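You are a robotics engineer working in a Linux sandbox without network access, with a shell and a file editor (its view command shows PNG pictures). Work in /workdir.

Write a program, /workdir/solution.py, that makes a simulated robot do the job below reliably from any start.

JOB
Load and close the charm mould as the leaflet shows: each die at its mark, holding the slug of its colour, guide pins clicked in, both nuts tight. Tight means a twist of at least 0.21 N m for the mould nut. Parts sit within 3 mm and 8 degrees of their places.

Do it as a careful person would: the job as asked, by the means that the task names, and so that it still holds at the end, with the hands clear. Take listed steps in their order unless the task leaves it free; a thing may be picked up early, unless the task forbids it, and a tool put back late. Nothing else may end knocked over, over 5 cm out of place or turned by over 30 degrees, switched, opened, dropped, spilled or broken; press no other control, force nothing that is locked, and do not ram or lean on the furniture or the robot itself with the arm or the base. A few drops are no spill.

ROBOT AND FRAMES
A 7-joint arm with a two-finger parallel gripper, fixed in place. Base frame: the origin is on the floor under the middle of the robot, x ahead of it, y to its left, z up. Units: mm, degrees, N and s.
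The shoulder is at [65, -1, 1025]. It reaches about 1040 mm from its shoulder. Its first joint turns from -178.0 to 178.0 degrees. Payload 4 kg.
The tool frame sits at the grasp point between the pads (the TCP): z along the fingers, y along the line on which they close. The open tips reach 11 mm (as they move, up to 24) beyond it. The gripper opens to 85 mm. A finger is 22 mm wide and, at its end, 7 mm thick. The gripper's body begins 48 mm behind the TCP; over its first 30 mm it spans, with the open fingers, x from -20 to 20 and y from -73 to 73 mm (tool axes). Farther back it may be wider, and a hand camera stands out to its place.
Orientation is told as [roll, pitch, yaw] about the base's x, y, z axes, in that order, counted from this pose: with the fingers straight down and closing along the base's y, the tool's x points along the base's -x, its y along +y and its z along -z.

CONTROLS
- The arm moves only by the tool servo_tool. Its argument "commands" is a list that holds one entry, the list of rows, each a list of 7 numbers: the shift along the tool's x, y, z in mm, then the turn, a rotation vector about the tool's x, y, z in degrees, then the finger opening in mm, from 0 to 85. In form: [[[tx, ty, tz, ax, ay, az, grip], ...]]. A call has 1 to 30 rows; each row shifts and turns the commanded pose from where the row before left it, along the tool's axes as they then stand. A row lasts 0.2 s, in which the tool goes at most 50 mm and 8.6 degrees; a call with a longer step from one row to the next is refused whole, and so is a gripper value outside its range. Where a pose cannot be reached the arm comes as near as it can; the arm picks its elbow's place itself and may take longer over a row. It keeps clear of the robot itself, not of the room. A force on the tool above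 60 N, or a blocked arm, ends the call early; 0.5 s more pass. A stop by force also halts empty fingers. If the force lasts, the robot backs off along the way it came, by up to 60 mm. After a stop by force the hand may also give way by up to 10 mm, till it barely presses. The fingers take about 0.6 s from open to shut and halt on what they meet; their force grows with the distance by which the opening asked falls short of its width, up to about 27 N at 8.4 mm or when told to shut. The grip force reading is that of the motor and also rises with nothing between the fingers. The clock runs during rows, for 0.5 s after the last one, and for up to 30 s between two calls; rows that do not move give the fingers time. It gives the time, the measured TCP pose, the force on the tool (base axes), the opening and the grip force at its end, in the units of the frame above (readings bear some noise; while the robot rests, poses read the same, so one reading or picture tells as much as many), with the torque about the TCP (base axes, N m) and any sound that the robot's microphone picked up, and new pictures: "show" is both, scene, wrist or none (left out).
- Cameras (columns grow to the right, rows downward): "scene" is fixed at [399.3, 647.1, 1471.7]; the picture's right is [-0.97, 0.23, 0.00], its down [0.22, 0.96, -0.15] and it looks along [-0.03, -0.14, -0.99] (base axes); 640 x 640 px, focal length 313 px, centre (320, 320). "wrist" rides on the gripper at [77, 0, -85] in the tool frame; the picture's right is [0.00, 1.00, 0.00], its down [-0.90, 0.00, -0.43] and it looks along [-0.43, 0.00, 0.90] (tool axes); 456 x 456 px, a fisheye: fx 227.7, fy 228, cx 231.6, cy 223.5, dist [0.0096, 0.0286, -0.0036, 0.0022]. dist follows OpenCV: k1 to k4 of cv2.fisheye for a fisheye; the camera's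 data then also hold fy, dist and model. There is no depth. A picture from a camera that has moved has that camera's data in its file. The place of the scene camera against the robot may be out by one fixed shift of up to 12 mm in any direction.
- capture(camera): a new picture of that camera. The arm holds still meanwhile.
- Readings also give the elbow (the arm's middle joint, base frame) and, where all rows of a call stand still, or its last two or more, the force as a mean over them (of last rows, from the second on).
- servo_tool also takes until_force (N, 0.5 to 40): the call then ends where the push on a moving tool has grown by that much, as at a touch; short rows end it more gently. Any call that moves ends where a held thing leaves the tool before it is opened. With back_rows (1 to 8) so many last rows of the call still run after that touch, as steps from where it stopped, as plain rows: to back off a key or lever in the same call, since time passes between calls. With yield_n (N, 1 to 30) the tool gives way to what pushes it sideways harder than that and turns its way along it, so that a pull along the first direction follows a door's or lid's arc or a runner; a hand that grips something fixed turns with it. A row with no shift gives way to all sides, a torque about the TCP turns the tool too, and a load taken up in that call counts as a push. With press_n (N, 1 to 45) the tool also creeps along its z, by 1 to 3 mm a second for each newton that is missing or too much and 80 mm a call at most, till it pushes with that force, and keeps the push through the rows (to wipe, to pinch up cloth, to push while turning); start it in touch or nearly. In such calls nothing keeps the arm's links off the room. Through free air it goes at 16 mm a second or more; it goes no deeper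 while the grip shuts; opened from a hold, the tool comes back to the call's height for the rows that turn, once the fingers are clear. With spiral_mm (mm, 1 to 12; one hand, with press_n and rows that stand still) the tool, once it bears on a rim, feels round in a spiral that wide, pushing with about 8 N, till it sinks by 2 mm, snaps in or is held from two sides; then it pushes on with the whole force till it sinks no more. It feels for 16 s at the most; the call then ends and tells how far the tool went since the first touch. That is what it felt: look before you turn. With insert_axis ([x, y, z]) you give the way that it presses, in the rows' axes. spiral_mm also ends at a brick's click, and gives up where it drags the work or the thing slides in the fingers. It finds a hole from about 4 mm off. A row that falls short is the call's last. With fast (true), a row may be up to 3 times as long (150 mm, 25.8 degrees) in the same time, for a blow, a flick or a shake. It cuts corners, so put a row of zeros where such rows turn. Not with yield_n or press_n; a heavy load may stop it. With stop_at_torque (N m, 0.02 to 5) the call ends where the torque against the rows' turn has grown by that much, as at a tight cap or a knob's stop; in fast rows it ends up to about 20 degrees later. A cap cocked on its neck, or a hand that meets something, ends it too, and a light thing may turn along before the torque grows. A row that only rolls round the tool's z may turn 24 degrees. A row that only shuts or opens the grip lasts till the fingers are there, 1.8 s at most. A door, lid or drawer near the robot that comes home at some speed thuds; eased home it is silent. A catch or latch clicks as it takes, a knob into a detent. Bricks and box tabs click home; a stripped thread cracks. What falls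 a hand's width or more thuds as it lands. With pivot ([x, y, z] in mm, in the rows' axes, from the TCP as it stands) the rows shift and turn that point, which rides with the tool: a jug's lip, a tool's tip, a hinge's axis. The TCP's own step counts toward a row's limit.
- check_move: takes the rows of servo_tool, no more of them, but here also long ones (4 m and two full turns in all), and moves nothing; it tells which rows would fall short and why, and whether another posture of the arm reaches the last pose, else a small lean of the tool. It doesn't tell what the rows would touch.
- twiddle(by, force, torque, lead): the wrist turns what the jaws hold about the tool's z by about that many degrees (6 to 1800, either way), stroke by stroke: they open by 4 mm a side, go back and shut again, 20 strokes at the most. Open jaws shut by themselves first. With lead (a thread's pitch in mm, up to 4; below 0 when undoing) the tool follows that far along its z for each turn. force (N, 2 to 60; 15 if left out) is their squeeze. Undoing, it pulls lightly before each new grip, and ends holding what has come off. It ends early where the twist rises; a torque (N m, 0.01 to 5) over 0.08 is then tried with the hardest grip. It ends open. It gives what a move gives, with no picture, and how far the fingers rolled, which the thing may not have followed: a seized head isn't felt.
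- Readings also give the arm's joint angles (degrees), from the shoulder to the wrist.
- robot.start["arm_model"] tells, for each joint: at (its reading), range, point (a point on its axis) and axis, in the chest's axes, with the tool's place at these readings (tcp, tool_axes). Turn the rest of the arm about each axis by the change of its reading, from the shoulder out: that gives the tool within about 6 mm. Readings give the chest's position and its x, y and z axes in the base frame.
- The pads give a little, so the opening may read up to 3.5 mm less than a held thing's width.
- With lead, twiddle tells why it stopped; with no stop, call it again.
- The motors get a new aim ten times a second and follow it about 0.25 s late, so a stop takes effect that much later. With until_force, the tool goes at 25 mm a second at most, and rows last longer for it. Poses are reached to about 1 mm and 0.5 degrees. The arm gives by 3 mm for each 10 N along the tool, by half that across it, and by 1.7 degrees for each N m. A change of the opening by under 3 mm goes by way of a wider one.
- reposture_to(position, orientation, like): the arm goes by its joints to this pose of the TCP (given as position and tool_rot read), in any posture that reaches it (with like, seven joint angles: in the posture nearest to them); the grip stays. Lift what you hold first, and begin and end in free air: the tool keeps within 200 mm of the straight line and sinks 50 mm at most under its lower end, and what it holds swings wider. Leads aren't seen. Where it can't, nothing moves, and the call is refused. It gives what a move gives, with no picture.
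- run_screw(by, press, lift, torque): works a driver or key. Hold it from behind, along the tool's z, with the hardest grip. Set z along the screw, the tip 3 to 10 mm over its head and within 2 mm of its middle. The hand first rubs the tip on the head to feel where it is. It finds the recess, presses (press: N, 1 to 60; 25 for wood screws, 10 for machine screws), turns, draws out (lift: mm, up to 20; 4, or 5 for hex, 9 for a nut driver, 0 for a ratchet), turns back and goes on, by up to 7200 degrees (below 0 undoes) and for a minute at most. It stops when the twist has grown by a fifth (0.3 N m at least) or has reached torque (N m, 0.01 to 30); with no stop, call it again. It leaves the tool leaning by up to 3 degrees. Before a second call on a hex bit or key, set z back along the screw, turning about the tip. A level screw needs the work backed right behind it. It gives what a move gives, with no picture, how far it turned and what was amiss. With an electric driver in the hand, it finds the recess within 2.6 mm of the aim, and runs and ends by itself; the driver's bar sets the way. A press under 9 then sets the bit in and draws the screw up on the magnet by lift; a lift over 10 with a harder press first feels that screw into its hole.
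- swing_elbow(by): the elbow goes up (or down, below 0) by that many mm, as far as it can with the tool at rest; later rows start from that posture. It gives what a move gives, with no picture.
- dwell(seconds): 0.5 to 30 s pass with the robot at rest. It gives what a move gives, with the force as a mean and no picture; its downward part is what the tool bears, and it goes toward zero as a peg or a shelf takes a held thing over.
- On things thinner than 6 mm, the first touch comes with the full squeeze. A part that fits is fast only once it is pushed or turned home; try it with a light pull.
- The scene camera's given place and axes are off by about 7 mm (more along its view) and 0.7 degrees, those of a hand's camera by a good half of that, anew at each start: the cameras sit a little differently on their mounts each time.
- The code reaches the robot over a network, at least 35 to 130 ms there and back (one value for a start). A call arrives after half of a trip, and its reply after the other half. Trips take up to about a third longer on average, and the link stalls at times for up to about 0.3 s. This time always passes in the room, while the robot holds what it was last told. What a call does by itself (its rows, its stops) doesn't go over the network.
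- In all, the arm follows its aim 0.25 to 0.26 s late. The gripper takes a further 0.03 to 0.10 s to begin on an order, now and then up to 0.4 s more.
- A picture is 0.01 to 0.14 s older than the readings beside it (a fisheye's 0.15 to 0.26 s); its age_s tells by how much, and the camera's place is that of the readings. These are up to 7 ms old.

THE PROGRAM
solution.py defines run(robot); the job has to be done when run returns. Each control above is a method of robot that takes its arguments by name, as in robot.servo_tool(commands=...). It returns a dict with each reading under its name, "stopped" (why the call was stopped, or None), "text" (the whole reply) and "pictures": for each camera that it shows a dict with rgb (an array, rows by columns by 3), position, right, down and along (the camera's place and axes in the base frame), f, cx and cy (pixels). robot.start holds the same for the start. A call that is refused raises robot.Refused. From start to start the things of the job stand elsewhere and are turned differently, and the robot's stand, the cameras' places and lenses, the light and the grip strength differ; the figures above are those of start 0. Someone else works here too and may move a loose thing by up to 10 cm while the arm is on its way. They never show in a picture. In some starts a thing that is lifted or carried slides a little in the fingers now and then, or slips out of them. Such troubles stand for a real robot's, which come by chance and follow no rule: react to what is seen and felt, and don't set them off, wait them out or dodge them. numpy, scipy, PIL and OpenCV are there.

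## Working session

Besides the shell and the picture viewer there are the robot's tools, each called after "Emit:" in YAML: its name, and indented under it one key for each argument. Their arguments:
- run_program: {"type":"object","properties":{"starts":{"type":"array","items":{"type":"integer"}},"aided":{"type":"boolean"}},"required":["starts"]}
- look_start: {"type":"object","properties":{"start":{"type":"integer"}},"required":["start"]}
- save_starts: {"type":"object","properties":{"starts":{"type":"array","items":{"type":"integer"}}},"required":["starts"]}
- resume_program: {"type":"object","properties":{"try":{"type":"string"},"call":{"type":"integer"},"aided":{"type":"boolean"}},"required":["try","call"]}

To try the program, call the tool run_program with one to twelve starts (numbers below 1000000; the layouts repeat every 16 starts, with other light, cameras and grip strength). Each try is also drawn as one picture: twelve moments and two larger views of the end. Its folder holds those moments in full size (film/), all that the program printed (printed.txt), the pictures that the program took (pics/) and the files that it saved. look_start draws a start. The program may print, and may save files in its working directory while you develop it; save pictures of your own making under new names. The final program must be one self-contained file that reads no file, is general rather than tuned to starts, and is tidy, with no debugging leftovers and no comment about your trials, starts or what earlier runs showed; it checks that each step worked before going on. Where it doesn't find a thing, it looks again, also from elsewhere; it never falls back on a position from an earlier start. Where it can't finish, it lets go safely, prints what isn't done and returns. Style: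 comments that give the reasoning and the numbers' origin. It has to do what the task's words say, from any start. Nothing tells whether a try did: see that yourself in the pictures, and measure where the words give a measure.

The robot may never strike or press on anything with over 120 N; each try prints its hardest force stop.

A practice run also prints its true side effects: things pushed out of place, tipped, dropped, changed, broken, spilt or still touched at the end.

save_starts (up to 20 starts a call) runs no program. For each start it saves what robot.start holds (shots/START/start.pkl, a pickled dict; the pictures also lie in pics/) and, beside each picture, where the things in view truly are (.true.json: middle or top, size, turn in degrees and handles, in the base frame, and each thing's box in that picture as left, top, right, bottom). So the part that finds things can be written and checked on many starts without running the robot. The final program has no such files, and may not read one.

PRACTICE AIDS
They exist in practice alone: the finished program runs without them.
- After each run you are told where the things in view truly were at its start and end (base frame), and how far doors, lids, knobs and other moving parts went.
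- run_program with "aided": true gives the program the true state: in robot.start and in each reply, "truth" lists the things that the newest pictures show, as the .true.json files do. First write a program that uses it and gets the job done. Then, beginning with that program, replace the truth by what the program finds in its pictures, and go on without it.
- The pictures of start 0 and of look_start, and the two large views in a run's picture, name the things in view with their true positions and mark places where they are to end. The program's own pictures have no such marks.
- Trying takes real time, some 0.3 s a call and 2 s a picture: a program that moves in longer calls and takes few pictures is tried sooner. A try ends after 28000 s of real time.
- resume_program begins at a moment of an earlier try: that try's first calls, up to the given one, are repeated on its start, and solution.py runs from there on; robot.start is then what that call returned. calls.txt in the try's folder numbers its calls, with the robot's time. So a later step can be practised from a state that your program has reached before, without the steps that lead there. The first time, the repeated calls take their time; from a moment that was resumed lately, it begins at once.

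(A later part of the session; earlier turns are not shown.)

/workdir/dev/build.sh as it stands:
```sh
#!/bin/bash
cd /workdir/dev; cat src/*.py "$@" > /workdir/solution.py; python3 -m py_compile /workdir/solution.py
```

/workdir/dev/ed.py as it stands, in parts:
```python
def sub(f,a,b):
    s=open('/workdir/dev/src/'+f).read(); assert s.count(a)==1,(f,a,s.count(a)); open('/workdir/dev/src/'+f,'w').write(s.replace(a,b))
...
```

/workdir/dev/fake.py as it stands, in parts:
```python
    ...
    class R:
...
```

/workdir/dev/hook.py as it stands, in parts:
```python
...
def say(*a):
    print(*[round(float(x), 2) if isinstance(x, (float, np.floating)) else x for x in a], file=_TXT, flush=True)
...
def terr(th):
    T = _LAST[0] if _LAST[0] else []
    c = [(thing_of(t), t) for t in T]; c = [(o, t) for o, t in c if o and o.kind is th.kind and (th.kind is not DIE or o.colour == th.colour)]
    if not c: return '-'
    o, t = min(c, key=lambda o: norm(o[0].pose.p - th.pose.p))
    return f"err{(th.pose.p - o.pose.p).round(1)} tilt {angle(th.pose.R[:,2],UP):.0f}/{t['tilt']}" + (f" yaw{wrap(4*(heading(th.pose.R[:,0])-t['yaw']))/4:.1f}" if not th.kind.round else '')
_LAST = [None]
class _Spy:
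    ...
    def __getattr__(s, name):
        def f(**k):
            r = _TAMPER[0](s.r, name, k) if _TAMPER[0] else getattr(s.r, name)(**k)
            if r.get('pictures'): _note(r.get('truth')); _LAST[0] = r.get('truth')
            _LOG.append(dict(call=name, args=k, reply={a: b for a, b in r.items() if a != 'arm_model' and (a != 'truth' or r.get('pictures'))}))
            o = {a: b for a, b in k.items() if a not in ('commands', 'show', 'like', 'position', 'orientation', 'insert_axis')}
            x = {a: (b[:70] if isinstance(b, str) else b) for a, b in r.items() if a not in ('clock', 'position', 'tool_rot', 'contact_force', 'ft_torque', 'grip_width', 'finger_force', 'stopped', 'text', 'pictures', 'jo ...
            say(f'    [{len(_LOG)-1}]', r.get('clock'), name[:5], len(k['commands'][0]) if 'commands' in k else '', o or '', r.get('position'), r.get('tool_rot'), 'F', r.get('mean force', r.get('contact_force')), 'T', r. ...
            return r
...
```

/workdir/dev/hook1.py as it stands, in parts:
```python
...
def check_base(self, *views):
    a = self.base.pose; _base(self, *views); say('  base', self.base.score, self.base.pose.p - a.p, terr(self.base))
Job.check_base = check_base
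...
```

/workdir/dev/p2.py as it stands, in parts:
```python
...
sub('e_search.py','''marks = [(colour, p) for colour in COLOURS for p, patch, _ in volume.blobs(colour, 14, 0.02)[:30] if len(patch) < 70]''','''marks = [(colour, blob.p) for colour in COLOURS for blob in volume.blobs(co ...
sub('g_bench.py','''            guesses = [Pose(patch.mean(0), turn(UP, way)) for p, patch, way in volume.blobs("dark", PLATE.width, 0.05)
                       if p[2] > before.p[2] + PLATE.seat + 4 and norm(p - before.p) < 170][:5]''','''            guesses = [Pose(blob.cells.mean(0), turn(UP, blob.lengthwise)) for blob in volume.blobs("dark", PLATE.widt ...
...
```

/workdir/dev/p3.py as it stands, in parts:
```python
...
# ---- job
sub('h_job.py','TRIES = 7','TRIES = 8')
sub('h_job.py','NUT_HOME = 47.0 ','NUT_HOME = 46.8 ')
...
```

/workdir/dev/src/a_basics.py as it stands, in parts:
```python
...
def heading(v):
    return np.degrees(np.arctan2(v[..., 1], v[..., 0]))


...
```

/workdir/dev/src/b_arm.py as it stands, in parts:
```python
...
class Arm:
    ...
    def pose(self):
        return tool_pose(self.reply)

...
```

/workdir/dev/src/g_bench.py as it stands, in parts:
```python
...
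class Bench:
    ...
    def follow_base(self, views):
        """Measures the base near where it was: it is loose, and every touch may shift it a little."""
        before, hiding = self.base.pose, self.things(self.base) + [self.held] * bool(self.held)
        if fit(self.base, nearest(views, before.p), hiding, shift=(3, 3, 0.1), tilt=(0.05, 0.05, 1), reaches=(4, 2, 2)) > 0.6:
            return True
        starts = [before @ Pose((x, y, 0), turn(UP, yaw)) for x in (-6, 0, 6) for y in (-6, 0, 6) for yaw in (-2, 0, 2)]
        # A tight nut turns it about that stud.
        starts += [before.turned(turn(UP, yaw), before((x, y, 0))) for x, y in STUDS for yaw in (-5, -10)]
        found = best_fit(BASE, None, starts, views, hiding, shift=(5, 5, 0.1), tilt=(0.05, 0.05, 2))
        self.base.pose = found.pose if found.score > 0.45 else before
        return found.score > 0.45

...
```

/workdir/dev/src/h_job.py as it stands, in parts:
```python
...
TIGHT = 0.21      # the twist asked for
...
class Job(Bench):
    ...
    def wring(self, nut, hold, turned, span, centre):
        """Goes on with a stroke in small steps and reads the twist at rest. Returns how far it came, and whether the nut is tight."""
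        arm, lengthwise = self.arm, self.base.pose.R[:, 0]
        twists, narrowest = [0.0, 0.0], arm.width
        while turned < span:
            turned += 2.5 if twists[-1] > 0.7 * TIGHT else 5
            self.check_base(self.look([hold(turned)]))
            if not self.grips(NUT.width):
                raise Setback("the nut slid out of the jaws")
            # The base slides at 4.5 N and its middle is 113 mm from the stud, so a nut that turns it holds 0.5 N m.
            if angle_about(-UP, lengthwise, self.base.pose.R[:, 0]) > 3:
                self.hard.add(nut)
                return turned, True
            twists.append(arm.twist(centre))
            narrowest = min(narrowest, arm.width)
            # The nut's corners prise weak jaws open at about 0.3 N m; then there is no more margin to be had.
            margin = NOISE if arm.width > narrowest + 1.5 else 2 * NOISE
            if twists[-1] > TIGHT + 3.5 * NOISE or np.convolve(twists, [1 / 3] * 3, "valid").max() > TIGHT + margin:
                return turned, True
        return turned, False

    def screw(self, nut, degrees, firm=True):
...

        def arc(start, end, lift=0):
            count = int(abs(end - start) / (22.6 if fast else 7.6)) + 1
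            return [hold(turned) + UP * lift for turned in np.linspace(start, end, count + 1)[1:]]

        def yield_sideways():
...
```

Emit:
run_program:
  starts: [150,156,144,145,147,153]

```text
start 150: the program ran to its end; ended at 1363 s after 638 calls; force stops 0; side effects: none; picture: runs/022_start150/film.png
truly, at the start (base frame, mm): mould base middle [286.0, 619.0, 822.0], turned 11.0 degrees; heart die middle [358.0, 280.0, 791.0], turned -26.0 degrees; plastic slug middle [386.0, 416.0, 796.0], turned -45.0 degrees; star die middle [314.0, 409.0, 800.0], turned -45.0 degrees; plastic slug middle [459.0, 342.0, 796.0], turned -45.0 degrees; flower die middle [421.0, 236.0, 796.0], turned -24.0 degrees; plastic slug middle [331.0, 454.0, 796.0], turned 47.0 degrees; butterfly die middle [305.0, 340.0, 791.0], turned 47.0 degrees; plastic slug middle [423.0, 379.0, 796.0], turned -45.0 degrees; pressure plate middle [484.0, 428.0, 814.0], turned -45.0 degrees; steel collar middle [575.0, 294.0, 794.0], turned 40.0 degrees; steel collar middle [634.0, 353.0, 789.0], turned 124.0 degrees; guide pin middle [626.0, 301.0, 817.0], turned -45.0 degrees; mould nut middle [496.0, 232.0, 794.0], turned -45.0 degrees; guide pin middle [587.0, 262.0, 817.0], turned -45.0 degrees; mould nut middle [484.0, 158.0, 785.0], turned -175.0 degrees
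truly, at the end (base frame, mm): mould base middle [300.0, 572.0, 822.0], turned -13.0 degrees; pressure plate middle [300.0, 572.0, 844.0], turned -13.0 degrees; steel collar middle [187.0, 580.0, 842.0], turned 11.0 degrees; guide pin middle [401.0, 529.0, 824.0], turned -72.0 degrees; mould nut middle [187.0, 580.0, 852.0], turned -112.0 degrees; guide pin middle [199.0, 615.0, 824.0], turned -58.0 degrees; mould nut middle [413.0, 564.0, 852.0], turned 131.0 degrees; mould parts board middle [475.0, 306.0, 791.0], turned -39.0 degrees; baking paper middle [722.0, 452.0, 782.0]; heart charm middle [523.0, 610.0, 785.0], turned -45.0 degrees; baking paper middle [744.0, 471.0, 782.0]; baking paper middle [757.0, 457.0, 781.0]; marbled plastic slab middle [737.0, 511.0, 783.0], turned -45.0 degrees
Setback: the yellow die slipped out.
Setback: the yellow die had to be set aside first.
Setback: the collar had to be set aside first.
Setback: the collar had to be set aside first.
Setback: the base is not where it was.

start 156: the program ran to its end; ended at 988 s after 548 calls; force stops 0; side effects: none; picture: runs/022_start156/film.png
truly, at the start (base frame, mm): mould base middle [320.0, 569.0, 822.0], turned 30.0 degrees; heart die middle [472.0, 215.0, 796.0], turned 136.0 degrees; plastic slug middle [469.0, 340.0, 796.0], turned 177.0 degrees; star die middle [397.0, 339.0, 800.0], turned -44.0 degrees; plastic slug middle [544.0, 276.0, 796.0], turned -44.0 degrees; flower die middle [522.0, 187.0, 800.0], turned 126.0 degrees; plastic slug middle [431.0, 384.0, 796.0], turned -44.0 degrees; butterfly die middle [442.0, 281.0, 800.0], turned -10.0 degrees; plastic slug middle [519.0, 315.0, 796.0], turned 66.0 degrees; pressure plate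 middle [567.0, 362.0, 814.0], turned -44.0 degrees; steel collar middle [316.0, 384.0, 785.0], turned -4.0 degrees; steel collar middle [368.0, 413.0, 785.0], turned -36.0 degrees; guide pin middle [711.0, 238.0, 817.0], turned -44.0 degrees; mould nut middle [550.0, 95.0, 785.0], turned -158.0 degrees; guide pin middle [673.0, 198.0, 817.0], turned -44.0 degrees; mould nut middle [625.0, 126.0, 794.0], turned -44.0 degrees
truly, at the end (base frame, mm): mould base middle [325.0, 563.0, 822.0], turned 26.0 degrees; pressure plate middle [325.0, 564.0, 844.0], turned -154.0 degrees; steel collar middle [232.0, 498.0, 842.0], turned 1.0 degrees; steel collar middle [418.0, 627.0, 842.0], turned -10.0 degrees; guide pin middle [431.0, 593.0, 825.0], turned -48.0 degrees; mould nut middle [232.0, 499.0, 852.0], turned 166.0 degrees; guide pin middle [220.0, 534.0, 824.0], turned -33.0 degrees; mould nut middle [418.0, 628.0, 853.0], turned -76.0 degrees; mould parts board middle [557.0, 287.0, 791.0], turned -44.0 degrees; heart charm middle [594.0, 539.0, 785.0], turned -45.0 degrees; baking paper middle [793.0, 381.0, 782.0]; baking paper middle [815.0, 400.0, 782.0]; baking paper middle [828.0, 386.0, 781.0]; marbled plastic slab middle [808.0, 440.0, 783.0], turned -45.0 degrees; rose charm middle [566.0, 587.0, 785.0], turned -45.0 degrees; star charm middle [622.0, 582.0, 784.0], turned -45.0 degrees

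start 144: the program ran to its end; ended at 1011 s after 525 calls; force stops 0; side effects: none; picture: runs/022_start144/film.png
truly, at the start (base frame, mm): mould base middle [327.0, 625.0, 822.0], turned -135.0 degrees; heart die middle [475.0, 318.0, 800.0], turned -45.0 degrees; plastic slug middle [457.0, 416.0, 796.0], turned -45.0 degrees; star die middle [286.0, 426.0, 791.0], turned 119.0 degrees; plastic slug middle [530.0, 342.0, 796.0], turned -45.0 degrees; flower die middle [463.0, 250.0, 791.0], turned -157.0 degrees; plastic slug middle [420.0, 453.0, 796.0], turned -45.0 degrees; butterfly die middle [430.0, 364.0, 800.0], turned -45.0 degrees; plastic slug middle [493.0, 379.0, 796.0], turned -45.0 degrees; pressure plate middle [555.0, 428.0, 814.0], turned -45.0 degrees; steel collar middle [431.0, 300.0, 785.0], turned 178.0 degrees; steel collar middle [527.0, 184.0, 785.0], turned 125.0 degrees; guide pin middle [696.0, 301.0, 817.0], turned -45.0 degrees; mould nut middle [567.0, 232.0, 794.0], turned -45.0 degrees; guide pin middle [658.0, 262.0, 817.0], turned -45.0 degrees; mould nut middle [614.0, 202.0, 794.0], turned -104.0 degrees
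truly, at the end (base frame, mm): mould base middle [332.0, 631.0, 822.0], turned -136.0 degrees; pressure plate middle [332.0, 630.0, 844.0], turned -136.0 degrees; steel collar middle [263.0, 542.0, 841.0], turned 111.0 degrees; guide pin middle [424.0, 691.0, 825.0], turned -47.0 degrees; guide pin middle [240.0, 571.0, 824.0], turned -32.0 degrees; mould nut middle [263.0, 542.0, 852.0], turned -142.0 degrees; mould parts board middle [544.0, 354.0, 791.0], turned -45.0 degrees; heart charm middle [594.0, 610.0, 785.0], turned -45.0 degrees; baking paper middle [792.0, 452.0, 782.0]; baking paper middle [814.0, 471.0, 782.0]; baking paper middle [827.0, 457.0, 781.0]; marbled plastic slab middle [808.0, 511.0, 783.0], turned -45.0 degrees; rose charm middle [566.0, 658.0, 785.0], turned -45.0 degrees; star charm middle [621.0, 653.0, 784.0], turned -45.0 degrees; silicone spatula middle [719.0, 609.0, 783.0], turned -46.0 degrees
Setback: the jaws did not close on the yellow die.

start 145: the program ran to its end; ended at 993 s after 515 calls; force stops 0; side effects: none; picture: runs/022_start145/film.png
truly, at the start (base frame, mm): mould base middle [285.0, 592.0, 822.0], turned 39.0 degrees; heart die middle [320.0, 252.0, 791.0], turned -171.0 degrees; plastic slug middle [351.0, 381.0, 796.0], turned -45.0 degrees; star die middle [249.0, 350.0, 797.0], turned 42.0 degrees; plastic slug middle [438.0, 296.0, 796.0], turned 70.0 degrees; flower die middle [414.0, 238.0, 800.0], turned -45.0 degrees; plastic slug middle [305.0, 441.0, 796.0], turned 72.0 degrees; butterfly die middle [317.0, 332.0, 800.0], turned 56.0 degrees; plastic slug middle [387.0, 344.0, 796.0], turned -45.0 degrees; pressure plate middle [449.0, 393.0, 814.0], turned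 -45.0 degrees; steel collar middle [114.0, 500.0, 785.0], turned -122.0 degrees; steel collar middle [543.0, 259.0, 794.0], turned 130.0 degrees; guide pin middle [590.0, 265.0, 817.0], turned -45.0 degrees; mould nut middle [462.0, 209.0, 794.0], turned 43.0 degrees; guide pin middle [551.0, 226.0, 817.0], turned -45.0 degrees; mould nut middle [449.0, 144.0, 785.0], turned -113.0 degrees
truly, at the end (base frame, mm): mould base middle [289.0, 584.0, 822.0], turned 35.0 degrees; pressure plate middle [289.0, 584.0, 844.0], turned -146.0 degrees; steel collar middle [206.0, 506.0, 842.0], turned -121.0 degrees; steel collar middle [371.0, 661.0, 842.0], turned 113.0 degrees; guide pin middle [389.0, 628.0, 825.0], turned -41.0 degrees; mould nut middle [206.0, 506.0, 852.0], turned 0.0 degrees; guide pin middle [189.0, 539.0, 824.0], turned -56.0 degrees; mould nut middle [371.0, 661.0, 853.0], turned 102.0 degrees; mould parts board middle [438.0, 318.0, 791.0], turned -45.0 degrees; heart charm middle [488.0, 574.0, 785.0], turned -45.0 degrees; baking paper middle [686.0, 416.0, 782.0]; baking paper middle [708.0, 436.0, 782.0]; rose charm middle [460.0, 623.0, 785.0], turned -45.0 degrees; baking paper middle [721.0, 422.0, 781.0]; marbled plastic slab middle [702.0, 476.0, 783.0], turned -45.0 degrees; star charm middle [515.0, 617.0, 784.0], turned -45.0 degrees
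Setback: the nut slipped out.

start 147: the program ran to its end; ended at 1810 s after 1066 calls; force stops 0; side effects: none; picture: runs/022_start147/film.png
truly, at the start (base frame, mm): mould base middle [246.0, 616.0, 822.0], turned -16.0 degrees; heart die middle [435.0, 329.0, 800.0], turned -46.0 degrees; plastic slug middle [421.0, 451.0, 796.0], turned -45.0 degrees; star die middle [349.0, 444.0, 800.0], turned -45.0 degrees; plastic slug middle [495.0, 378.0, 796.0], turned -45.0 degrees; flower die middle [485.0, 308.0, 800.0], turned -45.0 degrees; plastic slug middle [384.0, 488.0, 796.0], turned -45.0 degrees; butterfly die middle [394.0, 399.0, 800.0], turned -45.0 degrees; plastic slug middle [458.0, 415.0, 796.0], turned -45.0 degrees; pressure plate middle [520.0, 463.0, 814.0], turned -45.0 degrees; steel collar middle [335.0, 379.0, 785.0], turned -122.0 degrees; steel collar middle [381.0, 346.0, 785.0], turned -121.0 degrees; guide pin middle [661.0, 336.0, 817.0], turned -45.0 degrees; mould nut middle [462.0, 247.0, 785.0], turned -64.0 degrees; guide pin middle [622.0, 297.0, 817.0], turned -45.0 degrees; mould nut middle [515.0, 194.0, 785.0], turned -89.0 degrees
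truly, at the end (base frame, mm): mould base middle [246.0, 613.0, 822.0], turned -16.0 degrees; heart die middle [176.0, 632.0, 807.0], turned -16.0 degrees; star die middle [223.0, 619.0, 807.0], turned -16.0 degrees; flower die middle [269.0, 607.0, 807.0], turned -16.0 degrees; butterfly die middle [315.0, 594.0, 807.0], turned -16.0 degrees; pressure plate middle [246.0, 613.0, 844.0], turned -16.0 degrees; steel collar middle [134.0, 627.0, 842.0], turned -130.0 degrees; guide pin middle [345.0, 565.0, 824.0], turned -45.0 degrees; mould nut middle [134.0, 627.0, 852.0], turned -103.0 degrees; guide pin middle [148.0, 662.0, 824.0], turned -58.0 degrees; mould nut middle [358.0, 599.0, 852.0], turned -166.0 degrees; mould parts board middle [509.0, 389.0, 791.0], turned -45.0 degrees; heart charm middle [559.0, 645.0, 785.0], turned -45.0 degrees; baking paper middle [757.0, 487.0, 782.0]; baking paper middle [779.0, 507.0, 782.0]; baking paper middle [792.0, 493.0, 781.0]
Setback: the nuts do not get tight.

start 153: the program ran to its end; ended at 1100 s after 554 calls; force stops 0; side effects: none; picture: runs/022_start153/film.png
truly, at the start (base frame, mm): mould base middle [284.0, 680.0, 822.0], turned -158.0 degrees; heart die middle [380.0, 366.0, 798.0], turned -9.0 degrees; plastic slug middle [400.0, 494.0, 796.0], turned 89.0 degrees; star die middle [290.0, 482.0, 800.0], turned 66.0 degrees; plastic slug middle [460.0, 413.0, 796.0], turned -45.0 degrees; flower die middle [401.0, 306.0, 791.0], turned 44.0 degrees; plastic slug middle [349.0, 523.0, 796.0], turned -45.0 degrees; butterfly die middle [359.0, 434.0, 800.0], turned -45.0 degrees; plastic slug middle [419.0, 425.0, 796.0], turned -151.0 degrees; pressure plate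 middle [484.0, 499.0, 814.0], turned -45.0 degrees; steel collar middle [445.0, 273.0, 785.0], turned -134.0 degrees; steel collar middle [465.0, 231.0, 785.0], turned 37.0 degrees; guide pin middle [626.0, 371.0, 817.0], turned -45.0 degrees; mould nut middle [496.0, 303.0, 794.0], turned -45.0 degrees; guide pin middle [587.0, 332.0, 817.0], turned -45.0 degrees; mould nut middle [537.0, 262.0, 794.0], turned -45.0 degrees
truly, at the end (base frame, mm): mould base middle [290.0, 677.0, 822.0], turned -160.0 degrees; pressure plate middle [290.0, 676.0, 844.0], turned -160.0 degrees; steel collar middle [391.0, 730.0, 843.0], turned -139.0 degrees; steel collar middle [191.0, 622.0, 841.0], turned 39.0 degrees; guide pin middle [399.0, 694.0, 825.0], turned -41.0 degrees; mould nut middle [390.0, 730.0, 854.0], turned -94.0 degrees; guide pin middle [182.0, 659.0, 824.0], turned -55.0 degrees; mould nut middle [191.0, 623.0, 852.0], turned -80.0 degrees; mould parts board middle [474.0, 424.0, 791.0], turned -45.0 degrees; heart charm middle [524.0, 680.0, 785.0], turned -45.0 degrees; baking paper middle [722.0, 522.0, 782.0]; baking paper middle [744.0, 542.0, 782.0]; baking paper middle [757.0, 528.0, 781.0]; rose charm middle [495.0, 729.0, 785.0], turned -45.0 degrees; marbled plastic slab middle [737.0, 582.0, 783.0], turned -45.0 degrees; star charm middle [551.0, 723.0, 784.0], turned -45.0 degrees
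Setback: the base is not where it was.
```

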